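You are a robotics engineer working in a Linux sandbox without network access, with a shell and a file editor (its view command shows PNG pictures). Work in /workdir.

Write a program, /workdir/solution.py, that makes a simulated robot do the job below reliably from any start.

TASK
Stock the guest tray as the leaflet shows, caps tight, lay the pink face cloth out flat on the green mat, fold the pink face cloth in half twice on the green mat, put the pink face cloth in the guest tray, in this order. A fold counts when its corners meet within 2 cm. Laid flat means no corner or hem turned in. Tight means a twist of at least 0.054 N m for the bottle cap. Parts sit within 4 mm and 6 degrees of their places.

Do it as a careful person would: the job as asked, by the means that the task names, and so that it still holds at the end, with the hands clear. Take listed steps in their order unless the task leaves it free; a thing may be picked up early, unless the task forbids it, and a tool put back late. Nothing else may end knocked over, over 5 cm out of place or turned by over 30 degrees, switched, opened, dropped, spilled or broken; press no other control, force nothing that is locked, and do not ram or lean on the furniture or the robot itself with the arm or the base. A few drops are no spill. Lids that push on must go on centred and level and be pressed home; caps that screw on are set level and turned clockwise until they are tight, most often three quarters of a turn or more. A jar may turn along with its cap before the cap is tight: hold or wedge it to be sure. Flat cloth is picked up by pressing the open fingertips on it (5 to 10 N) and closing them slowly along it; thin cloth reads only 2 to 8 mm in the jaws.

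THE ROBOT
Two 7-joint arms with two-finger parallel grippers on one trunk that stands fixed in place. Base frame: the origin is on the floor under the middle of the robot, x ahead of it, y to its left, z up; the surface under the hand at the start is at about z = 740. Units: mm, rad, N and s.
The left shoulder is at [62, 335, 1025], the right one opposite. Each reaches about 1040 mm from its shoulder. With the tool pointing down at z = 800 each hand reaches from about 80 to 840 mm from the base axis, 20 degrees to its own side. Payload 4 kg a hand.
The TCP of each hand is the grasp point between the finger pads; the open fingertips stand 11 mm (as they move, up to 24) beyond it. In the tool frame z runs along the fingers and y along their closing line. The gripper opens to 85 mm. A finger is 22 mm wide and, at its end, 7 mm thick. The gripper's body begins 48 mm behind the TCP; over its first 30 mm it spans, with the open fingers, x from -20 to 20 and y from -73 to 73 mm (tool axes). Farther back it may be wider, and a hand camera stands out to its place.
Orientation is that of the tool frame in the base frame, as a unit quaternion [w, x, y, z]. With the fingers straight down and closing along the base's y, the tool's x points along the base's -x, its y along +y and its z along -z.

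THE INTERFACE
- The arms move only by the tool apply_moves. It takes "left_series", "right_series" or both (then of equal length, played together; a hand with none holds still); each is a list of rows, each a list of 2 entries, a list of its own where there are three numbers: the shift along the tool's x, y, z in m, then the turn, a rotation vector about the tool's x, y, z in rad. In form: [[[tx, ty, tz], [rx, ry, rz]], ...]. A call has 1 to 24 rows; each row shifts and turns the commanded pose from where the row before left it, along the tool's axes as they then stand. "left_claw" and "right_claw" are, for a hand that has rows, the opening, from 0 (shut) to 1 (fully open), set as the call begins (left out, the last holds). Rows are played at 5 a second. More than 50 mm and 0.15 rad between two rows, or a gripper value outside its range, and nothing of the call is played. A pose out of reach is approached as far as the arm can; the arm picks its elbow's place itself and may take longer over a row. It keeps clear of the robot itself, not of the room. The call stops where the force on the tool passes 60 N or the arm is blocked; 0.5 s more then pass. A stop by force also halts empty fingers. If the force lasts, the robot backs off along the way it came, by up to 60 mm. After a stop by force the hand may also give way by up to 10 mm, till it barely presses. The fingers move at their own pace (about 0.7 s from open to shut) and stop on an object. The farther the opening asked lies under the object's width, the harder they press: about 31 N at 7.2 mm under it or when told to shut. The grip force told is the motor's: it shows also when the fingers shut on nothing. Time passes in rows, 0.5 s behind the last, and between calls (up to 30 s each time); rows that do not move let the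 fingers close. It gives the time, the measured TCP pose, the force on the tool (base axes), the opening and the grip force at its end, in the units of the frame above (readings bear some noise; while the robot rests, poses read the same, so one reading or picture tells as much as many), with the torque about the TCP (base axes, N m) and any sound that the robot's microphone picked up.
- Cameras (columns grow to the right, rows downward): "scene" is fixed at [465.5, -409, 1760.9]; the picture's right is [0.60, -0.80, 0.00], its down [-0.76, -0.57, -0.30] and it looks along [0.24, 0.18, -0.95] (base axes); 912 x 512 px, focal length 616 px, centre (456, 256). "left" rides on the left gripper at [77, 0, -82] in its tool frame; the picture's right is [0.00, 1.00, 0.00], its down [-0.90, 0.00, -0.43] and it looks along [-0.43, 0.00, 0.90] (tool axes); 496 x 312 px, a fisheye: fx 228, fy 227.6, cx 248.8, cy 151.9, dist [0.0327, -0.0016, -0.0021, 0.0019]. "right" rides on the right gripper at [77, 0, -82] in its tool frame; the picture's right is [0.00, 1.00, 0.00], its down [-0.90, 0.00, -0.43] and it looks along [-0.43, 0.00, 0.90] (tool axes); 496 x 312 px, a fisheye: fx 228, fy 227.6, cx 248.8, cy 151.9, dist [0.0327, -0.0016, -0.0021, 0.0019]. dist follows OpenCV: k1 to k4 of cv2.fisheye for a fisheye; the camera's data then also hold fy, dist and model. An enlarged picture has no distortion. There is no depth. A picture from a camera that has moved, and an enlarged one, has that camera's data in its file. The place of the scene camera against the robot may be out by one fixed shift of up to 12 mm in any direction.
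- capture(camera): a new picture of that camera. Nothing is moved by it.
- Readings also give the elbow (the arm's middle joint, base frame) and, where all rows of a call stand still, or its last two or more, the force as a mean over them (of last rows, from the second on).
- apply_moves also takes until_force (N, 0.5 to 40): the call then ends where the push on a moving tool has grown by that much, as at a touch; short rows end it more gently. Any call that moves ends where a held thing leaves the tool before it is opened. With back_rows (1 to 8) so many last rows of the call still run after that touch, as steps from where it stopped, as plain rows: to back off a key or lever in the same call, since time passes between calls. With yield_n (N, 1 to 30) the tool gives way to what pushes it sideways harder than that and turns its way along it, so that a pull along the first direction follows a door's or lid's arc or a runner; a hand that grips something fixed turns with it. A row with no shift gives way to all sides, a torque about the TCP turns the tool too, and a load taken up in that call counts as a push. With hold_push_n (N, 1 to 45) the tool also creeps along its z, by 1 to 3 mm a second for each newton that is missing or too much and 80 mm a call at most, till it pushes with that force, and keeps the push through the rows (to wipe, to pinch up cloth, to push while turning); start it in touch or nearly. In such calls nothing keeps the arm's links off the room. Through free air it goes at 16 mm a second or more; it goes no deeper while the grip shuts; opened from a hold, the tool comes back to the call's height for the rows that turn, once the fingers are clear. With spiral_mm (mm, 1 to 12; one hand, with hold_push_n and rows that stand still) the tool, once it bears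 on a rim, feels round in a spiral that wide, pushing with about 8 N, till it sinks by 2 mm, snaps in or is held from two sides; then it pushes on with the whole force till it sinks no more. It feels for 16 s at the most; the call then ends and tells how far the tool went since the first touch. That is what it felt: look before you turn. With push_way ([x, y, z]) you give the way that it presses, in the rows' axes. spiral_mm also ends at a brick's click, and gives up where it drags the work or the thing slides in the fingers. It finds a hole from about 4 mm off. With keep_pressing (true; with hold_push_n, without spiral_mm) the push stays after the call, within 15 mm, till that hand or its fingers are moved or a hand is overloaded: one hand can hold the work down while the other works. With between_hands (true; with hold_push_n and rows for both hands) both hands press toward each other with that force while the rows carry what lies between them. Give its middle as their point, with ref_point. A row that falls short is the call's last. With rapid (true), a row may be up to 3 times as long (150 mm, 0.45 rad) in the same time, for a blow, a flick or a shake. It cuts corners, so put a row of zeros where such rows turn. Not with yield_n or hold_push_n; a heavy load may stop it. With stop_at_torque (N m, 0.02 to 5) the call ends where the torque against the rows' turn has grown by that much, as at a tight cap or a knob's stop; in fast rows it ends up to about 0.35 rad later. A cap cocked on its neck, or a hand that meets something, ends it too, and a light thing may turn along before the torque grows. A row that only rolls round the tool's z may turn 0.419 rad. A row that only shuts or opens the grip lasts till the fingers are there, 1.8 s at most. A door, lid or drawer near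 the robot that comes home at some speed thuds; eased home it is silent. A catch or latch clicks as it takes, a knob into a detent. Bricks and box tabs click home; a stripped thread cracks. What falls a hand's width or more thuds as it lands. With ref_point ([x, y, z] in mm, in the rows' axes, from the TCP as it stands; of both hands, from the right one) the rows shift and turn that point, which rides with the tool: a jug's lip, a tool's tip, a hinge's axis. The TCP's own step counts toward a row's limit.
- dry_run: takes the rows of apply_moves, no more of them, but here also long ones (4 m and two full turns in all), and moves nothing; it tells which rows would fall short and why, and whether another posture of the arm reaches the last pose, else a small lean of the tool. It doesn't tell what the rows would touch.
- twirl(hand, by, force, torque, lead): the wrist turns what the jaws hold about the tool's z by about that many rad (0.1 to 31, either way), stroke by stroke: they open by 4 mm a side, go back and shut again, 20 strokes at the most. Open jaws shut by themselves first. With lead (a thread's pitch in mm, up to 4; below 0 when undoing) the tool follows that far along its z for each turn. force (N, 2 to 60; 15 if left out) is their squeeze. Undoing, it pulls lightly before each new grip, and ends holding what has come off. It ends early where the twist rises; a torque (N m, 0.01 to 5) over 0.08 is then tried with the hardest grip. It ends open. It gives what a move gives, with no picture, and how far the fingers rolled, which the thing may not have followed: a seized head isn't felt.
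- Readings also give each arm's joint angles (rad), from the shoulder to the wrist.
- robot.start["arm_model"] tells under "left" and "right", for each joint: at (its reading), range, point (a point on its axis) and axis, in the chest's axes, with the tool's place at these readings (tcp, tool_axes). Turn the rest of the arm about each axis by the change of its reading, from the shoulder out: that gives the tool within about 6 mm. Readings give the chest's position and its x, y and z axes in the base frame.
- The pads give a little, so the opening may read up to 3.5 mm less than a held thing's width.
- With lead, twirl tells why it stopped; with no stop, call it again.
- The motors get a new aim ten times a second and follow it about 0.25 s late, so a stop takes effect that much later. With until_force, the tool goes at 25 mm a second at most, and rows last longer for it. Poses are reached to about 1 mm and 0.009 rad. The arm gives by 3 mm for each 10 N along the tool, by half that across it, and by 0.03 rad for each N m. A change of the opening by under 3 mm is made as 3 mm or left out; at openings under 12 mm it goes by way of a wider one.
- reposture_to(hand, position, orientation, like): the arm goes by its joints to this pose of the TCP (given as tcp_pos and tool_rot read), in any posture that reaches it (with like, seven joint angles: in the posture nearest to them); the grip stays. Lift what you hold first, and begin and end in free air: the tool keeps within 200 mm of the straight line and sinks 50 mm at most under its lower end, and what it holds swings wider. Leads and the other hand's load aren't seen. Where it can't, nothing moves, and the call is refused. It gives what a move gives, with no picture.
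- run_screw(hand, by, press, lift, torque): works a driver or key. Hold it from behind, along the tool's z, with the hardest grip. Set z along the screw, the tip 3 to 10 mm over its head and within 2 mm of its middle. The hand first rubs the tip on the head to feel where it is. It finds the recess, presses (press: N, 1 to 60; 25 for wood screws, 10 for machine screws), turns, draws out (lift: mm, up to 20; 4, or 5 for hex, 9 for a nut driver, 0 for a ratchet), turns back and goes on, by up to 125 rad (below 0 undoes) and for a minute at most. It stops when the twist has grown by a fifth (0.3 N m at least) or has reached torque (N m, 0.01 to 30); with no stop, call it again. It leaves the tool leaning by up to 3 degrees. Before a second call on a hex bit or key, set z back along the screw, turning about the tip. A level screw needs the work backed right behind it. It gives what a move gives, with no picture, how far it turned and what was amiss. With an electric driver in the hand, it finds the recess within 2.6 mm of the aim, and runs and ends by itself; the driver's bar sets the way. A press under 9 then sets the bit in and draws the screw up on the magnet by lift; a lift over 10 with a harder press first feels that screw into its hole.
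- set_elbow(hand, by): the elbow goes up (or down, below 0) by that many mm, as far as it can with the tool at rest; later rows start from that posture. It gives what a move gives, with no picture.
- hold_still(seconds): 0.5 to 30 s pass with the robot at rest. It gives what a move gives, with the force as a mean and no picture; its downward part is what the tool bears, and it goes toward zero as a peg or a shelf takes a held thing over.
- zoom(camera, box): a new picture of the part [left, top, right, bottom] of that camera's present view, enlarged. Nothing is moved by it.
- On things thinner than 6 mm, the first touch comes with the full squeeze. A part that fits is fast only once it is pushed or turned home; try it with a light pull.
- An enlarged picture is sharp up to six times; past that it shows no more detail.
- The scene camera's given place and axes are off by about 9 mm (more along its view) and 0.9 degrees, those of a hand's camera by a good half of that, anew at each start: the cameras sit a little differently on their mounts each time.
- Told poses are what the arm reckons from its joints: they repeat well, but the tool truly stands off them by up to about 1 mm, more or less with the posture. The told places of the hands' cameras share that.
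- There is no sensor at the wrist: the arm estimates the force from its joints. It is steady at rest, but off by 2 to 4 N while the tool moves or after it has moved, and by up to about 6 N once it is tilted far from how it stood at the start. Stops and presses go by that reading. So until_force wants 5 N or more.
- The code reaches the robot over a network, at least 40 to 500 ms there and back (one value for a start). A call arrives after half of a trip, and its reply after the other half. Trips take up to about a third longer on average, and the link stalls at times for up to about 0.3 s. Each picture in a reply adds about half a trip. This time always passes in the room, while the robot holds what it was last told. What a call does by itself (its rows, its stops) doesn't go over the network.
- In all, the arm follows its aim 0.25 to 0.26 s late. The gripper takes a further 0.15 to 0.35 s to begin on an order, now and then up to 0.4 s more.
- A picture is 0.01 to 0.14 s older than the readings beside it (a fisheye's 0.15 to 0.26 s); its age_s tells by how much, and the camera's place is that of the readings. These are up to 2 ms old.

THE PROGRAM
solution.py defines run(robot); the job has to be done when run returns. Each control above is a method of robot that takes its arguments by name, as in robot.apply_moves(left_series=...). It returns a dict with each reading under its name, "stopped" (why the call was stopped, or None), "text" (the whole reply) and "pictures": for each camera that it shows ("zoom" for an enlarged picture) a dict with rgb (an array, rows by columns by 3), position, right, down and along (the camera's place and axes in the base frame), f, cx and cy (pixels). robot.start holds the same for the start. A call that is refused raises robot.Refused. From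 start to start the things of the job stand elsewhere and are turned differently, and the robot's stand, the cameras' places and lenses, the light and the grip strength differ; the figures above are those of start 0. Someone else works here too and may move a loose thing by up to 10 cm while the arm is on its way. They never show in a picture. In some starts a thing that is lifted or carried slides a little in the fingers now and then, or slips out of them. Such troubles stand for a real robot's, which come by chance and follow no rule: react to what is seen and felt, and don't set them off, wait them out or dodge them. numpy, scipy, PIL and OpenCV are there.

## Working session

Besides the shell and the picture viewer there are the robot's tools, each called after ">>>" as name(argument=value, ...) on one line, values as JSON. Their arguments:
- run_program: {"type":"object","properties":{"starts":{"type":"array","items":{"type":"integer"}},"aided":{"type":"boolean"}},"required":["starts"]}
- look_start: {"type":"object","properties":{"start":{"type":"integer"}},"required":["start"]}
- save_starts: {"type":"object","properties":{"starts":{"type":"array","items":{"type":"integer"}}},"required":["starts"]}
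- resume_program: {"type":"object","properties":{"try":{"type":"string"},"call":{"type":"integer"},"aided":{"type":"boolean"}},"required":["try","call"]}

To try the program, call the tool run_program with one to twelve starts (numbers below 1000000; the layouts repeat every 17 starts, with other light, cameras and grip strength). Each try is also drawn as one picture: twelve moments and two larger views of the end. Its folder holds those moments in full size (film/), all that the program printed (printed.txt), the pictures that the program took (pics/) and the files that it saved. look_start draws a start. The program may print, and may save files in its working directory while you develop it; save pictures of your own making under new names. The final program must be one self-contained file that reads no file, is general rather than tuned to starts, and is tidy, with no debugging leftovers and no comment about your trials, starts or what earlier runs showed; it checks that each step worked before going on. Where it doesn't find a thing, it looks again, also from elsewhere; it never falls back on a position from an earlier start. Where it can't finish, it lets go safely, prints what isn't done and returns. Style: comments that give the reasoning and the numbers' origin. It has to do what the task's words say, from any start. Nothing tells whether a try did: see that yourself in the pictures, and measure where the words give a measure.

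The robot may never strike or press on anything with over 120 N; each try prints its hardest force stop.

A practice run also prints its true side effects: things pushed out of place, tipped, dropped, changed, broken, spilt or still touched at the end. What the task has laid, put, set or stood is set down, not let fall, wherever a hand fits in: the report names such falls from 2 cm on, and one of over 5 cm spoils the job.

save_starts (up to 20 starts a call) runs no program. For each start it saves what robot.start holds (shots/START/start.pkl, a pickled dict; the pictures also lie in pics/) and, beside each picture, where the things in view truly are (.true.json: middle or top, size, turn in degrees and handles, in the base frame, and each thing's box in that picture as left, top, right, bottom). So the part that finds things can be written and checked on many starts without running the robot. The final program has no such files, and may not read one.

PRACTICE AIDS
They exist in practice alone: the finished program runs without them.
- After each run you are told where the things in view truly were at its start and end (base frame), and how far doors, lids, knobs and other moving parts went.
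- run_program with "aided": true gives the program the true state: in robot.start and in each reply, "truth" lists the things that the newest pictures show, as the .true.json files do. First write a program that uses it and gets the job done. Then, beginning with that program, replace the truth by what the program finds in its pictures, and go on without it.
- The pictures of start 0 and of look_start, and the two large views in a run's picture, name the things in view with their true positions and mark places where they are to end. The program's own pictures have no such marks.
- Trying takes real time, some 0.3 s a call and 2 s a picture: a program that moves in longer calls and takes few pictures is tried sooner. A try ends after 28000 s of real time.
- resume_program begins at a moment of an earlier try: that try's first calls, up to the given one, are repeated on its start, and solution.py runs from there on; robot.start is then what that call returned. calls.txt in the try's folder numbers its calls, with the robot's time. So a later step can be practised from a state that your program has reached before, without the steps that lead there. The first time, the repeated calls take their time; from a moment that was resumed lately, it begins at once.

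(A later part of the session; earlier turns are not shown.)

```bash
cd /workdir; ls -R runs/003_start13; cat runs/003_start13/calls.txt; cut -c1-1500 runs/003_start13/printed.txt | sed -e "s/'truth'.*//"
```

```text
runs/003_start13:
calls.txt
film
film.png
pics
printed.txt
solution.py

runs/003_start13/film:
00_0s.png
01_0s.png
02_0s.png
03_0s.png
04_0s.png
05_0s.png
06_4s.png
07_4s.png
08_4s.png
09_4s.png
10_4s.png
11_4s.png

runs/003_start13/pics:
000_left.json
000_left.png
000_right.json
000_right.png
000_scene.json
000_scene.png
001_zoom.json
001_zoom.png
002_zoom.json
002_zoom.png
003_zoom.json
003_zoom.png
004_zoom.json
004_zoom.png
005_zoom.json
005_zoom.png
006_right.json
006_right.png
1 0.1 s zoom
2 0.3 s zoom
3 0.5 s zoom
4 0.7 s zoom
5 0.9 s zoom
6 1.1 s capture
7 2.6 s apply_moves
8 2.7 s dry_run
9 3.9 s hold_still
['Refused', 'start']
[{'name': 'guest tray', 'centre': [487.0, -390.0, 750.0], 'size': [260.0, 186.0, 20.0], 'yaw': 56.0, 'tilt': 0, 'foot_top_z': [740.0, 760.0]}, {'name': 'little shampoo bottle', 'centre': [495.0, -295.0, 780.0], 'size': [30.0, 30.0, 70.0], 'yaw': 56.0, 'tilt': 0, 'foot_top_z': [745.0, 815.0]}, {'name': 'little lotion bottle', 'centre': [440.0, -377.0, 780.0], 'size': [30.0, 30.0, 70.0], 'yaw': 56.0, 'tilt': 0, 'foot_top_z': [745.0, 815.0]}, {'name': 'round soap', 'centre': [565.0, -348.0, 757.0], 'size': [44.0, 44.0, 24.0], 'yaw': 56.0, 'tilt': 0, 'foot_top_z': [745.0, 769.0]}, {'name': 'bottle cap', 'centre': [502.0, -367.0, 753.0], 'size': [23.0, 23.0, 17.0], 'yaw': 56.0, 'tilt': 0, 'foot_top_z': [745.0, 762.0]}, {'name': 'bottle cap', 'centre': [517.0, -434.0, 753.0], 'size': [23.0, 23.0, 17.0], 'yaw': 56.0, 'tilt': 0, 'foot_top_z': [745.0, 762.0]}, {'name': 'pink face cloth', 'centre': [771.0, -438.0, 761.0], 'corners': [[873.0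, -388.0, 744.0], [738.0, -339.0, 755.0], [734.0, -575.0, 743.0], [820.0, -548.0, 762.0]], 'top_z': 798.0, 'own_corners': [[801.0, -369.0, 745.0], [718.0, -425.0, 743.0], [734.0, -575.0, 743.0], [873.0, -388.0, 744.0]], 'lies_open': 0.34}, {'name': 'green mat', 'top': [640.0, -115.0, 740.0], 'size': [330.0, 360.0], 'yaw': -90.0}, {'name': 'guest tray inside', 'top': [506.0, -362.0, 745.0], 'size': [178.0, 172.0], 'yaw': 56.0}, {'name': 'yellow t-shirt', 'centre': [624.0, 154.0, 763.0], 'corners': [[729.0, 148.0, 742.0], [583.0, 268.0, 745.0], [526.0,
{'stopped': None, 'text': '3.01 times; it has an f, cx and cy of its own', '3.01 times; it has an f, cx and cy of its own': '', 
{'position': array([ 215.5, -166.3, 1757.8]), 'right': array([-0.0246, -0.9997,  0.    ]), 'down': array([-0.9347,  0.023 , -0.3548]), 'along': array([ 0.3546, -0.0087, -0.935 ]), 'f': 1785.0, 'cx': 715.0, 'cy': 771.0, 'age_s': 0.045, 'rgb': (512, 912, 3)}
{'position': array([ 340. , -493.5, 1169.6]), 'right': array([-1.e-03,  1.e+00,  6.e-04]), 'down': array([9.024e-01, 7.000e-04, 4.311e-01]), 'along': array([ 0.4311,  0.001 , -0.9024]), 'f': 324.6, 'cx': 75.5, 'cy': 228.0, 'age_s': 0.19, 'rgb': (496, 496, 3)}
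{'stopped': None, 'text': 'taken', 'taken': '', 
{'stopped': None, 'text': "clock: 2.6\nleft_tcp_pos: [376.7, -9.1, 996.8]\nleft_tool_rot: [0.0, -0.001, 1.0, 0.0]\nleft_force: [0.3, 0.2, 0.1]\nleft_torque: [-0.05, 0.08, 0.01]\nleft_gripper_width: 85.2\nleft_grip_force: 0.1\nleft_joint angles: [0.773, 0.412, -0.065, 1.499, 0.028, 1.23, 2.299]\nleft_elbow: [184.2, 217.0, 1411.0]\nright_tcp_pos: [537.1, -493.7, 1087.0]\nright_tool_rot: [-0.002, 0.001, 1.0, 0.0]\nright_force: [-1.2, -3.3, -0.3]\nright_torque: [0.41, -0.28, 0.17]\nright_gripper_width: 85.2\nright_grip_force: 0.1\nright_joint angles: [0.038, 0.513, 0.689, 1.129, -0.316, 1.602, -2.569]\nright_elbow: [270.3, -328.9, 1388.8]\nright joints allow a turn about the tool's z of: [0.873, -6.109]\nchest position: [-0.0, 0.1, 1024.7]\nchest axes: [[1.0, 0.0, 0.0], [0.0, 1.0, 0.0], [0.0, 0.0, 1.0]]", 'clock': 2.6, 'left_tcp_pos': [376.7, -9.1, 996.8], 'left_tool_rot': [0.0, -0.001, 1.0, 0.0], 'left_force': [0.3, 0.2, 0.1], 'left_torque': [-0.05, 0.08, 0.01], 'left_gripper_width': 85.2, 'left_grip_force': 0.1, 'left_joint angles': [0.773, 0.412, -0.065, 1.499, 0.028, 1.23, 2.299], 'left_elbow': [184.2, 217.0, 1411.0], 'right_tcp_pos': [537.1, -493.7, 1087.0], 'right_tool_rot': [-0.002, 0.001, 1.0, 0.0], 'right_force': [-1.2, -3.3, -0.3], 'right_torque': [0.41, -0.28, 0.17], 'right_gripper_width': 85.2, 'right_grip_force': 0.1, 'right_joint angles': [0.038, 0.513, 0.689, 1.129, -0.316, 1.602, -2.569], 'right_elbow': [270.3, -328.9, 1388.8], "right joints allow a turn about the
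{'stopped': None, 'text': 'right hand would fall short: row 1 (row 1: joint 4 at its end (1 is at the shoulder); short by 456.0 mm and 0.0 rad; no clear posture reaches the last pose from here)', 'right hand would fall short': 'row 1 (row 1: joint 4 at its end (1 is at the shoulder); short by 456.0 mm and 0.0 rad; no clear posture reaches the last pose from here)', 
{'stopped': None, 'text': 'clock: 3.9\nleft_tcp_pos: [376.8, -9.1, 996.6]\nleft_tool_rot: [0.0, -0.001, 1.0, 0.0]\nleft_force: [0.3, 0.2, 0.2]\nleft_mean force: [0.31, 0.24, 0.17]\nleft_torque: [-0.05, 0.09, 0.02]\nleft_gripper_width: 85.2\nleft_grip_force: 0.1\nleft_joint angles: [0.773, 0.412, -0.065, 1.499, 0.026, 1.232, 2.299]\nleft_elbow: [183.8, 216.8, 1410.1]\nright_tcp_pos: [536.6, -493.6, 1087.2]\nright_tool_rot: [0.0, 0.001, 1.0, 0.0]\nright_force: [-0.7, -3.7, -0.1]\nright_mean force: [-0.67, -3.71, -0.26]\nright_torque: [0.52, -0.22, 0.12]\nright_gripper_width: 85.2\nright_grip_force: 0.1\nright_joint angles: [0.04, 0.51, 0.689, 1.134, -0.316, 1.597, -2.569]\nright_elbow: [268.9, -327.9, 1390.1]\nchest position: [-0.0, 0.1, 1024.7]\nchest axes: [[1.0, 0.0, 0.0], [0.0, 1.0, 0.0], [0.0, 0.0, 1.0]]', 'clock': 3.9, 'left_tcp_pos': [376.8, -9.1, 996.6], 'left_tool_rot': [0.0, -0.001, 1.0, 0.0], 'left_force': [0.3, 0.2, 0.2], 'left_mean force': [0.31, 0.24, 0.17], 'left_torque': [-0.05, 0.09, 0.02], 'left_gripper_width': 85.2, 'left_grip_force': 0.1, 'left_joint angles': [0.773, 0.412, -0.065, 1.499, 0.026, 1.232, 2.299], 'left_elbow': [183.8, 216.8, 1410.1], 'right_tcp_pos': [536.6, -493.6, 1087.2], 'right_tool_rot': [0.0, 0.001, 1.0, 0.0], 'right_force': [-0.7, -3.7, -0.1], 'right_mean force': [-0.67, -3.71, -0.26], 'right_torque': [0.52, -0.22, 0.12], 'right_gripper_width': 85.2, 'right_grip_force':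 0.1, 'right_joint angles': [0.04, 0.51, 0.689, 1.134, -0.316, 1.597,
8.477555990219116
```

View /workdir/runs/003_start13/pics/001_zoom.png

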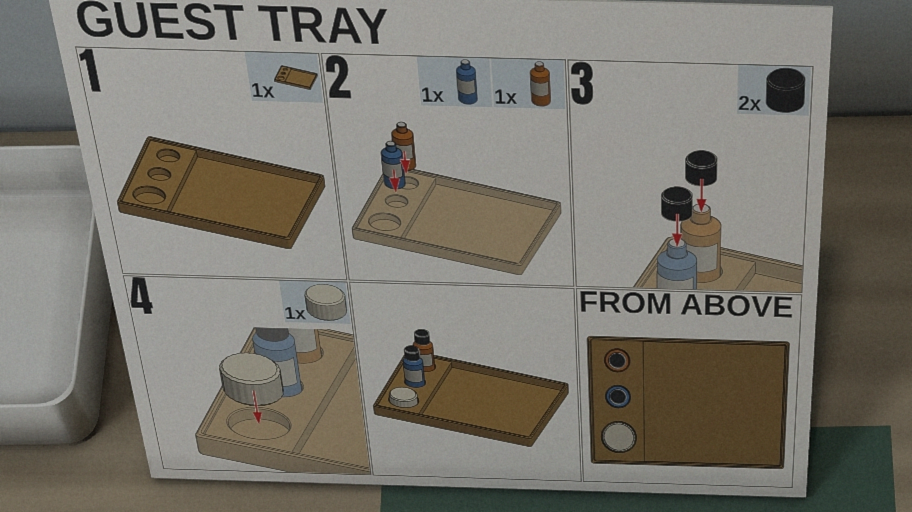

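View /workdir/runs/003_start13/pics/002_zoom.png

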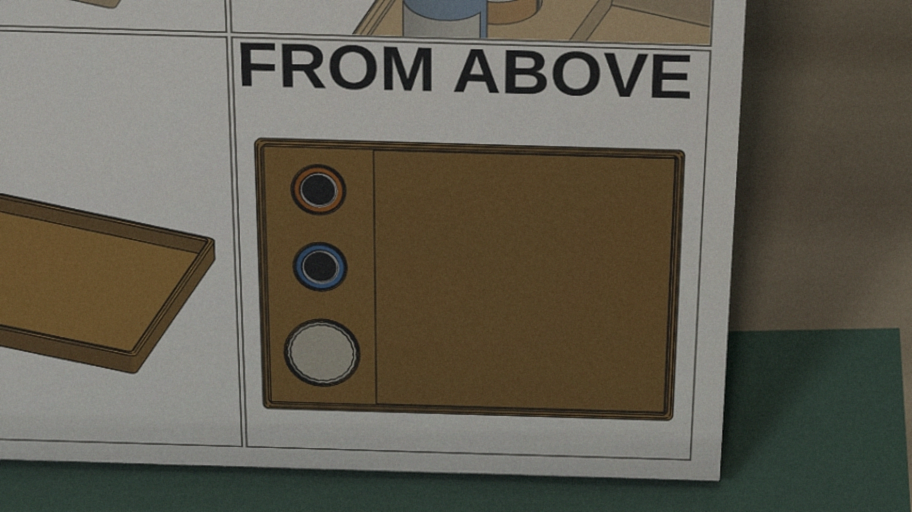

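View /workdir/runs/003_start13/pics/003_zoom.png

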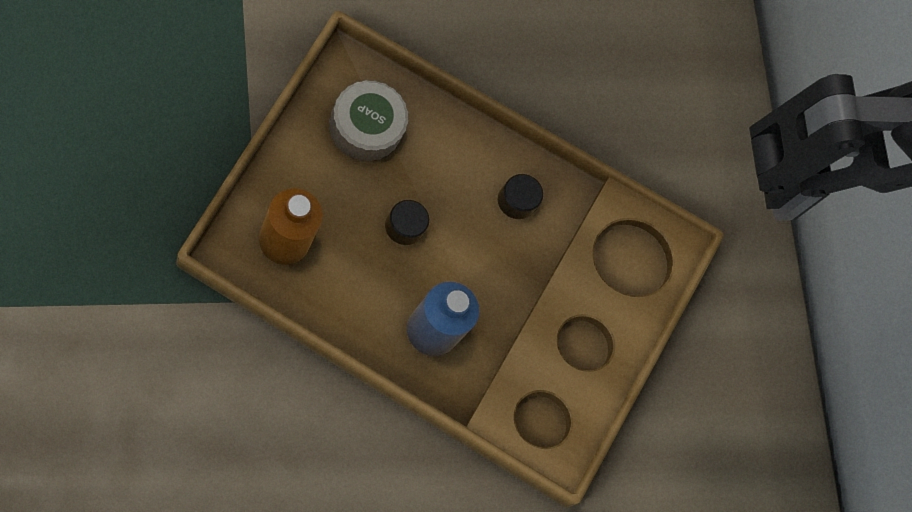

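View /workdir/runs/003_start13/pics/004_zoom.png

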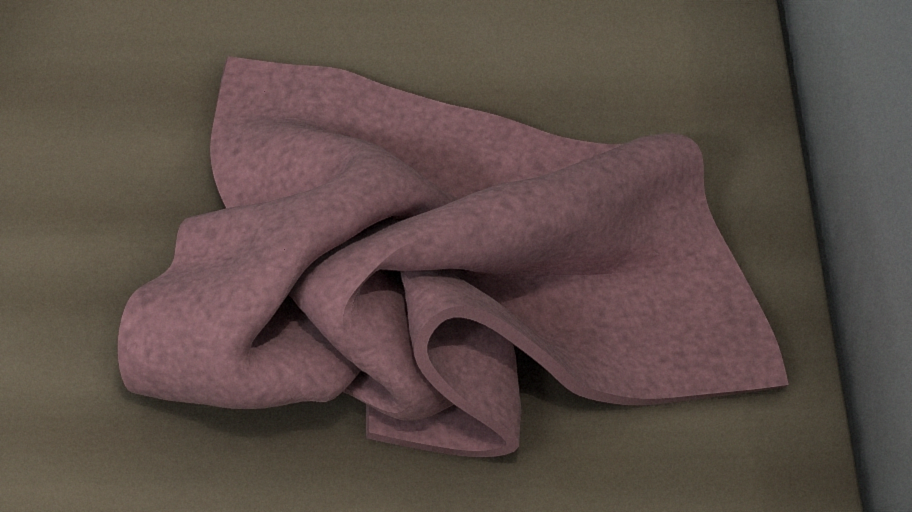

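View /workdir/runs/003_start13/pics/005_zoom.png

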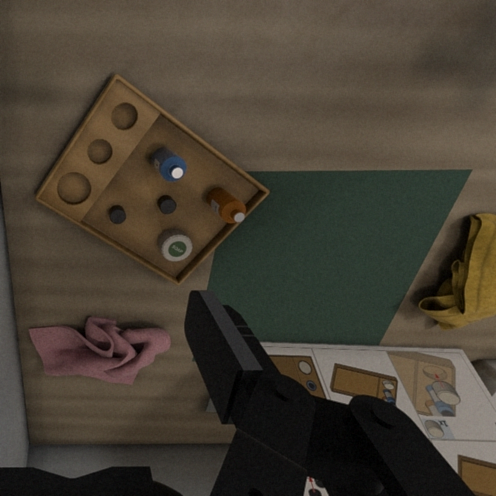

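View /workdir/runs/003_start13/film.png

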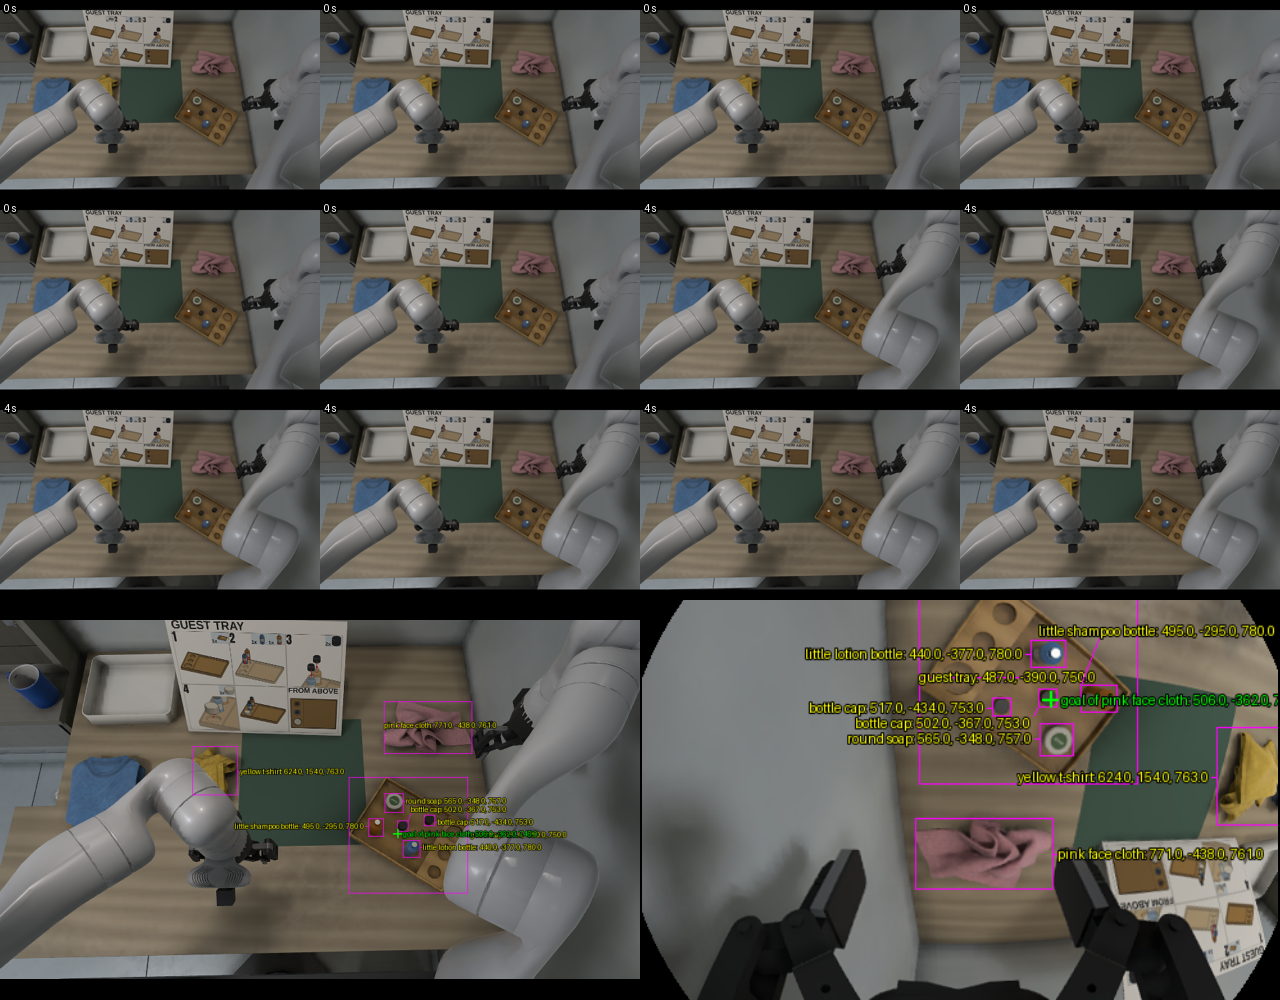

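```bash
mkdir -p /workdir/dev; cd /workdir/dev; cat > base0.py <<'E'
import numpy as np, time, cv2
from scipy.spatial.transform import Rotation as Rot
SH = {'left': np.array([60., 330., 1025.]), 'right': np.array([60., -330., 1025.])}
DOWN = np.diag([-1., 1., -1.])
def Rz(a): return Rot.from_rotvec([0,0,a]).as_matrix()
def quat(q): return Rot.from_quat([q[1],q[2],q[3],q[0]]).as_matrix()
def tool(yaw, tilt=0., toward=0.):
    """yaw deg; fingers lean by tilt deg to direction toward deg"""
    a=np.radians(toward)
    ax=np.array([np.sin(a),-np.cos(a),0.])
    return Rot.from_rotvec(ax*np.radians(tilt)).as_matrix()@Rz(np.radians(yaw))@DOWN
class Bot:
    def __init__(s, robot):
        s.robot=robot; s.r=robot.start; s.t0=time.time()
        s.cmd={h:s.pose(h) for h in SH}
    def pose(s,h): return np.array(s.r[h+'_tcp_pos'],float), quat(s.r[h+'_tool_rot'])
    def call(s,name,**k):
        r=getattr(s.robot,name)(**k)
        if 'left_tcp_pos' in r: s.r=r
        return r
    def show(s,tag,h):
        r=s.r
        extra=[l for l in r['text'].split('\n') if not l.startswith(('left_','right_','chest','clock','left joints','right joints'))]
        print(f"[{time.time()-s.t0:.0f}s/{r['clock']}] {tag} {h}",r[h+'_tcp_pos'],'F',r[h+'_force'],'T',r[h+'_torque'],'w',r[h+'_gripper_width'],r[h+'_grip_force'],'q',r[h+'_joint angles'],r['stopped'],extra,flush=True)
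    def truth(s,name,r=None):
        return [t for t in (r or s.r).get('truth',[]) if t['name']==name]
    def rows(s,start,poses):
        p,R=start; out=[]
        for q,Q in poses:
            out.append([(R.T@(q-p)/1000).tolist(),Rot.from_matrix(R.T@Q).as_rotvec().tolist()]); p,R=q,Q
        return out
    def play(s,tracks,claw=None,tag='',**k):
        n=len(next(iter(tracks.values())))
        for i in range(0,n,24):
            a=dict(k)
            for h,t in tracks.items():
                a[h+'_series']=s.rows(s.cmd[h],t[i:i+24]); s.cmd[h]=t[i:i+24][-1]
                if claw is not None:
                    c=claw[h] if isinstance(claw,dict) else claw
                    a[h+'_claw']=float(np.clip(c/85,0,1))
            r=s.call('apply_moves',**a)
            for h in tracks: s.show(tag,h)
            if r['stopped'] or k:
                for h in tracks: s.cmd[h]=s.pose(h)
                break
        return r
    def line(s,h,p,R=None,step=45.,n=None,start=None):
        p0,R0=start or s.cmd[h]; p=np.array(p,float); R=R0 if R is None else R
        rv=Rot.from_matrix(R0.T@R).as_rotvec()
        n=n or max(1,int(np.ceil(max(np.linalg.norm(p-p0)/step,np.linalg.norm(rv)/0.145))))
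        return [(p0+(p-p0)*i/n,R0@Rot.from_rotvec(rv*i/n).as_matrix()) for i in range(1,n+1)]
    def go(s,h,p,R=None,step=45.,claw=None,tag='go',**k):
        return s.play({h:s.line(h,p,R,step)},claw,tag,**k)
    def grip(s,h,w,n=1,**k):
        return s.play({h:[s.cmd[h]]*n},w,'grip',**k)
    def look(s,p,half,cam='scene'):
        c=s.robot.start['pictures']['scene'] if 'pictures' in s.robot.start and 'scene' in s.robot.start['pictures'] else None
        if c is None:
            if not hasattr(s,'sc'): s.sc=s.robot.capture(camera='scene')['pictures']['scene']
            c=s.sc
        d=np.array(p,float)-c['position']; z=d@c['along']
        u=c['cx']+c['f']*(d@c['right'])/z; v=c['cy']+c['f']*(d@c['down'])/z; k=c['f']*half/z
        r=s.robot.zoom(camera='scene',box=[int(max(0,u-k)),int(max(0,v-k)),int(min(912,u+k)),int(min(512,v+k))])
        for t in s.truth('pink face cloth',r): print('   cloth',t['centre'],t['own_corners'],t['top_z'],t['lies_open'])
        return r
E
cat > e1.py <<'E'
def run(robot):
    b=Bot(robot)
    c=np.array(b.truth('pink face cloth')[0]['own_corners'])
    h='right'
    b.go('left',[350,200,1000],tool(0))
    b.go(h,[500,-400,1000],tool(90))
    b.go(h,[600,-400,950],tool(170))
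    robot.capture(camera=h)
    # corner 2
    g=c[2]+np.array([22,25,0])
    R=tool(160,15,-20)
    b.go(h,[g[0]-15,g[1]+5,810],R,claw=40)
    robot.capture(camera=h)
    b.look(g,120)
    b.go(h,[g[0],g[1],775],R)
    b.go(h,[g[0],g[1],745],R,step=5,until_force=6)
    b.look(g,80)
    b.grip(h,40,3,hold_push_n=7)
    b.grip(h,0,6,hold_push_n=7)
    b.look(g,80)
    robot.capture(camera=h)
    p=b.cmd[h][0]
    b.go(h,p+[0,0,40],step=10)
    b.look(g,120)
    b.go(h,[680,-480,1000],step=30)
    b.look([700,-450,850],250)
    b.go(h,[640,-250,1200],tool(170,40,0),step=30)
    b.look([640,-250,1000],300)
    robot.capture(camera='scene')
E
cat base0.py e1.py > ../solution.py
```

```text
(no output)
```

>>> run_program(starts=[13], aided=true)

```text
start 13: the program ran to its end; ended at 29 s after 21 calls; force stops 1, the hardest at 60 N; side effects: face cloth is still touched; picture: runs/004_start13/film.png
truly, at the start (base frame, mm): guest tray middle [487.0, -390.0, 750.0], turned 56.0 degrees; little shampoo bottle middle [495.0, -295.0, 780.0], turned 56.0 degrees; little lotion bottle middle [440.0, -377.0, 780.0], turned 56.0 degrees; round soap middle [565.0, -348.0, 757.0], turned 56.0 degrees; bottle cap middle [502.0, -367.0, 753.0], turned 56.0 degrees; bottle cap middle [517.0, -434.0, 753.0], turned 56.0 degrees; pink face cloth middle [771.0, -438.0, 761.0], its own corners [[801.0, -369.0, 745.0], [718.0, -425.0, 743.0], [734.0, -575.0, 743.0], [873.0, -388.0, 744.0]], 34% lying open; green mat top [640.0, -115.0, 740.0], turned -90.0 degrees; guest tray inside top [506.0, -362.0, 745.0], turned 56.0 degrees; yellow t-shirt middle [624.0, 154.0, 763.0], its own corners (two of the hem, then the upper outer ends) [[535.0, 135.0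, 742.0], [605.0, 76.0, 755.0], [679.0, 67.0, 751.0], [589.0, 256.0, 741.0]], the middle of its top edge [731.0, 122.0, 754.0], 24% lying open
truly, at the end (base frame, mm): guest tray middle [487.0, -390.0, 750.0], turned 56.0 degrees; little shampoo bottle middle [495.0, -295.0, 780.0], turned 56.0 degrees; little lotion bottle middle [440.0, -377.0, 780.0], turned 56.0 degrees; round soap middle [565.0, -348.0, 757.0], turned 56.0 degrees; bottle cap middle [502.0, -367.0, 753.0], turned 56.0 degrees; bottle cap middle [517.0, -434.0, 753.0], turned 56.0 degrees; pink face cloth middle [648.0, -258.0, 997.0], its own corners [[655.0, -219.0, 815.0], [598.0, -310.0, 945.0], [634.0, -260.0, 1152.0], [690.0, -324.0, 939.0]], 14% lying open; green mat top [640.0, -115.0, 740.0], turned -90.0 degrees; guest tray inside top [506.0, -362.0, 745.0], turned 56.0 degrees; yellow t-shirt middle [624.0, 154.0, 763.0], its own corners (two of the hem, then the upper outer ends) [[535.0, 135.0, 742.0], [605.0, 76.0, 755.0], [679.0, 67.0, 751.0], [589.0, 256.0, 741.0]], the middle of its top edge [731.0, 122.0, 754.0], 24% lying open; folded blue t-shirt middle [611.0, 394.0, 770.0], turned -89.0 degrees; folded blue t-shirt middle [607.0, 387.0, 750.0], turned -91.0 degrees
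 60 N (the readings are from after the stop); the commanded pose is now the measured one ['stops so far: 1, the hardest at 60 N', 'stopped in row 1 (right hand): the force on the tool passed its limit at 60 N (the readings are from after the stop); the commanded pose is now the measured one']
[19s/12.6] go right [755.6, -540.9, 772.3] F [-0.4, 3.7, 0.4] T [-0.24, 0.07, -0.17] w 40.0 0.7 q [-0.251, 1.077, 0.084, 1.004, -0.063, 0.796, -0.033] stopped in row 6 (right hand): the force on the tool changed by as much as was asked; the commanded pose now lies on the row's line, as far along as the tool got ['stops so far: 1, the hardest at 60 N', "stopped in row 6 (right hand): the force on the tool changed by as much as was asked; the commanded pose now lies on the row's line, as far along as the tool got"]
   cloth [771.0, -438.0, 761.0] [[801.0, -369.0, 745.0], [718.0, -425.0, 743.0], [733.0, -576.0, 743.0], [873.0, -388.0, 744.0]] 798.0 0.35
[24s/14.0] grip right [757.7, -542.0, 769.4] F [-2.4, 5.5, 4.1] T [-0.65, -0.12, -0.12] w 40.0 0.4 q [-0.244, 1.084, 0.091, 1.002, -0.059, 0.785, -0.04] None ['stops so far: 1, the hardest at 60 N']
[49s/20.6] grip right [758.9, -544.5, 769.3] F [-2.0, 2.5, 6.1] T [-0.39, -0.18, 0.04] w 3.1 10.3 q [-0.257, 1.091, 0.082, 0.981, -0.066, 0.805, -0.031] None ['stops so far: 1, the hardest at 60 N']
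   cloth [773.0, -442.0, 759.0] [[801.0, -368.0, 747.0], [718.0, -425.0, 743.0], [741.0, -562.0, 742.0], [873.0, -388.0, 744.0]] 795.0 0.35
[58s/22.5] go right [757.4, -543.9, 803.4] F [-0.9, 1.1, -2.6] T [0.15, -0.16, 0.02] w 3.1 9.3 q [-0.262, 1.044, 0.079, 0.969, -0.065, 0.864, -0.024] None ['stops so far: 1, the hardest at 60 N']
   cloth [773.0, -441.0, 761.0] [[801.0, -368.0, 747.0], [718.0, -425.0, 743.0], [738.0, -553.0, 765.0], [873.0, -388.0, 744.0]] 796.0 0.34
[68s/25.1] go right [679.2, -482.1, 995.8] F [-1.0, -0.7, -1.5] T [0.06, -0.17, 0.14] w 3.1 10.1 q [-0.176, 0.634, 0.098, 1.159, -0.031, 1.084, -0.091] None ['stops so far: 1, the hardest at 60 N']
   cloth [696.0, -459.0, 816.0] [[761.0, -439.0, 743.0], [646.0, -476.0, 743.0], [658.0, -489.0, 957.0], [732.0, -547.0, 744.0]] 980.0 0.17
[78s/28.2] go right [637.9, -253.8, 1197.1] F [0.2, -1.0, -1.6] T [0.03, 0.09, 0.17] w 3.1 9.0 q [0.201, 0.171, 0.017, 1.417, 0.14, 0.867, -0.401] None ['stops so far: 1, the hardest at 60 N']
   cloth [649.0, -240.0, 997.0] [[630.0, -171.0, 821.0], [615.0, -289.0, 939.0], [634.0, -259.0, 1152.0], [706.0, -300.0, 936.0]] 1177.0 0.14
```

```bash
cd /workdir; cut -c1-330 runs/004_start13/printed.txt | head -12; ls runs/004_start13/pics/*.png
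cat > dev/mont.py <<'E'
import sys,glob
from PIL import Image, ImageDraw
# mont.py out cols width files...
out,cols,w=sys.argv[1],int(sys.argv[2]),int(sys.argv[3]); fs=sys.argv[4:]
ims=[Image.open(f).convert('RGB') for f in fs]
ims=[i.resize((w,int(i.height*w/i.width))) if i.width>=i.height*1.3 else i.resize((int(w*.63*i.width/i.height),int(w*.63))) for i in ims]
h=max(i.height for i in ims); rows=(len(ims)+cols-1)//cols
wm=max(i.width for i in ims)
W=Image.new('RGB',(wm*cols,h*rows))
for k,(i,f) in enumerate(zip(ims,fs)):
    ImageDraw.Draw(i).text((3,3),'/'.join(f.split('/')[-3:]).replace('pics/',''),fill=(255,255,0))
    W.paste(i,((k%cols)*wm,(k//cols)*h))
W.save(out)
E
python3 dev/mont.py /tmp/a.png 3 600 $(ls runs/004_start13/pics/*.png | tail -n +4)
```

```text
[1s/1.8] go left [349.4, 199.9, 999.7] F [-0.5, 1.6, -1.6] T [-0.24, -0.09, 0.06] w 85.2 0.0 q [0.419, 0.079, 0.003, 1.936, -0.003, 1.126, 2.726] None []
[4s/4.7] go right [500.4, -399.3, 1000.4] F [-0.6, -1.0, -0.1] T [0.07, -0.1, 0.1] w 85.2 0.1 q [0.094, 0.374, 0.358, 1.564, -0.133, 1.232, -1.285] None []
[7s/7.3] go right [600.1, -400.2, 950.1] F [-0.7, -1.8, 0.4] T [0.19, -0.14, 0.07] w 85.2 0.1 q [-0.117, 0.634, 0.028, 1.276, -0.016, 1.237, -0.028] None []
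[11s/9.4] go right [742.2, -540.3, 809.8] F [-2.8, 6.7, 1.8] T [-0.58, -0.16, -0.21] w 40.0 0.2 q [-0.26, 1.0, 0.077, 1.042, -0.065, 0.841, -0.023] None []
   cloth [771.0, -438.0, 761.0] [[801.0, -369.0, 745.0], [718.0, -425.0, 743.0], [734.0, -575.0, 743.0], [873.0, -388.0, 744.0]] 798.0 0.34
[15s/10.8] go right [756.0, -541.8, 789.1] F [-0.3, -1.2, -0.8] T [0.05, -0.17, 0.02] w 40.0 0.1 q [-0.244, 1.052, 0.093, 1.002, -0.059, 0.817, -0.044] stopped in row 1 (right hand): the force on the tool passed its limit at 60 N (the readings are from after the stop); the commanded pose is now the measured one ['stops so far: 1
[19s/12.6] go right [755.6, -540.9, 772.3] F [-0.4, 3.7, 0.4] T [-0.24, 0.07, -0.17] w 40.0 0.7 q [-0.251, 1.077, 0.084, 1.004, -0.063, 0.796, -0.033] stopped in row 6 (right hand): the force on the tool changed by as much as was asked; the commanded pose now lies on the row's line, as far along as the tool got ['stops so far: 1
   cloth [771.0, -438.0, 761.0] [[801.0, -369.0, 745.0], [718.0, -425.0, 743.0], [733.0, -576.0, 743.0], [873.0, -388.0, 744.0]] 798.0 0.35
[24s/14.0] grip right [757.7, -542.0, 769.4] F [-2.4, 5.5, 4.1] T [-0.65, -0.12, -0.12] w 40.0 0.4 q [-0.244, 1.084, 0.091, 1.002, -0.059, 0.785, -0.04] None ['stops so far: 1, the hardest at 60 N']
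[49s/20.6] grip right [758.9, -544.5, 769.3] F [-2.0, 2.5, 6.1] T [-0.39, -0.18, 0.04] w 3.1 10.3 q [-0.257, 1.091, 0.082, 0.981, -0.066, 0.805, -0.031] None ['stops so far: 1, the hardest at 60 N']
   cloth [773.0, -442.0, 759.0] [[801.0, -368.0, 747.0], [718.0, -425.0, 743.0], [741.0, -562.0, 742.0], [873.0, -388.0, 744.0]] 795.0 0.35
[58s/22.5] go right [757.4, -543.9, 803.4] F [-0.9, 1.1, -2.6] T [0.15, -0.16, 0.02] w 3.1 9.3 q [-0.262, 1.044, 0.079, 0.969, -0.065, 0.864, -0.024] None ['stops so far: 1, the hardest at 60 N']
runs/004_start13/pics/000_left.png
runs/004_start13/pics/000_right.png
runs/004_start13/pics/000_scene.png
runs/004_start13/pics/005_right.png
runs/004_start13/pics/007_right.png
runs/004_start13/pics/008_zoom.png
runs/004_start13/pics/012_zoom.png
runs/004_start13/pics/016_zoom.png
runs/004_start13/pics/017_right.png
runs/004_start13/pics/019_zoom.png
runs/004_start13/pics/021_zoom.png
runs/004_start13/pics/024_zoom.png
runs/004_start13/pics/025_scene.png
```

View /tmp/a.png

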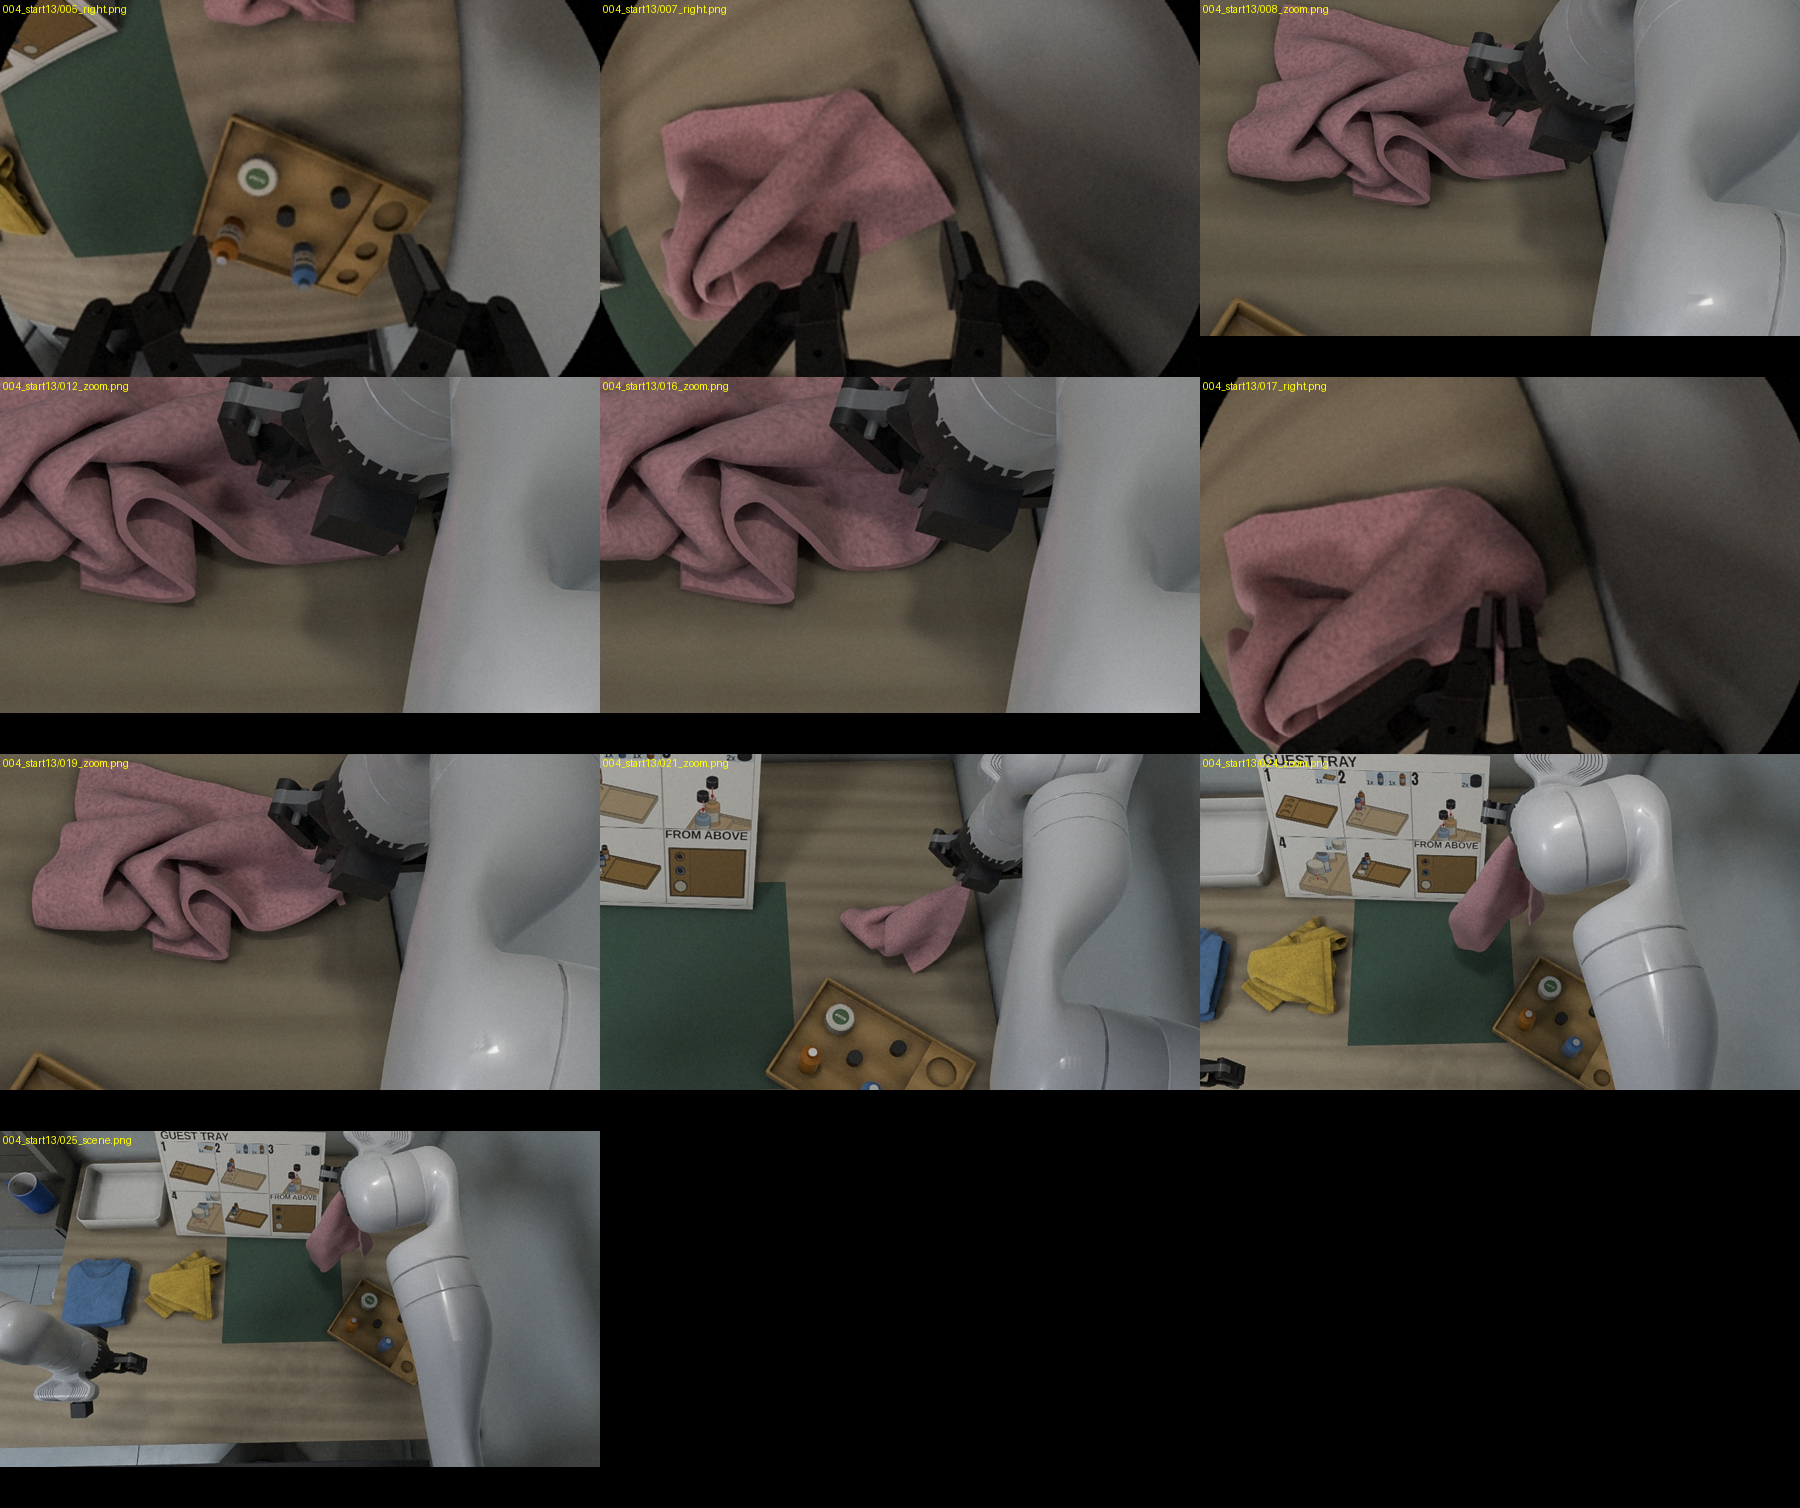

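```bash
cd /workdir/dev; cat > ortho.py <<'E'
import numpy as np, cv2, pickle, json
def proj(c,P):
    d=np.asarray(P,float)-np.array(c['position']); x=d@np.array(c['right']); y=d@np.array(c['down']); z=d@np.array(c['along'])
    if c.get('model')=='fisheye':
        r=np.hypot(x,y)+1e-9; t=np.arctan2(r,z); k=c['dist']; td=t*(1+k[0]*t**2+k[1]*t**4+k[2]*t**6+k[3]*t**8)
        return np.stack([c['cx']+c['f']*td*x/r,c['cy']+c['fy']*td*y/r],-1)
    return np.stack([c['cx']+c['f']*x/z,c['cy']+c['f']*y/z],-1)
def ortho(c,x0,x1,y0,y1,s,z=740):
    X,Y=np.meshgrid(np.arange(x1,x0,-s),np.arange(y1,y0,-s),indexing='ij')
    uv=proj(c,np.stack([X,Y,np.full_like(X,z)],-1)).astype(np.float32)
    return cv2.remap(c['rgb'],uv[...,0]-.5,uv[...,1]-.5,cv2.INTER_LINEAR)
def load(f):
    c=json.load(open(f.replace('.png','.json'))); c['rgb']=cv2.imread(f)[...,::-1].copy()
    for k in ('position','right','down','along'): c[k]=np.array(c[k])
    return c
if __name__=='__main__':
    ims=[]
    for i in range(17):
        s=pickle.load(open(f'../shots/{i}/start.pkl','rb'))
        o=ortho(s['pictures']['scene'],150.,1150.,-800.,300.,3.)
        o=np.clip(o*1.4,0,255).astype(np.uint8)
        for x in range(200,1150,100):
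            for y in range(-700,300,100): cv2.circle(o,(int((300-y)/3),int((1150-x)/3)),1,(255,0,0) if y else (0,0,255),-1)
        cv2.putText(o,str(i),(5,20),0,.7,(255,255,0),2); ims.append(o)
    ims+= [ims[0]*0]*3
    cv2.imwrite('/tmp/a.png',np.vstack([np.hstack(ims[k:k+5]) for k in range(0,20,5)])[...,::-1])
E
python3 ortho.py
```

```text
(no output)
```

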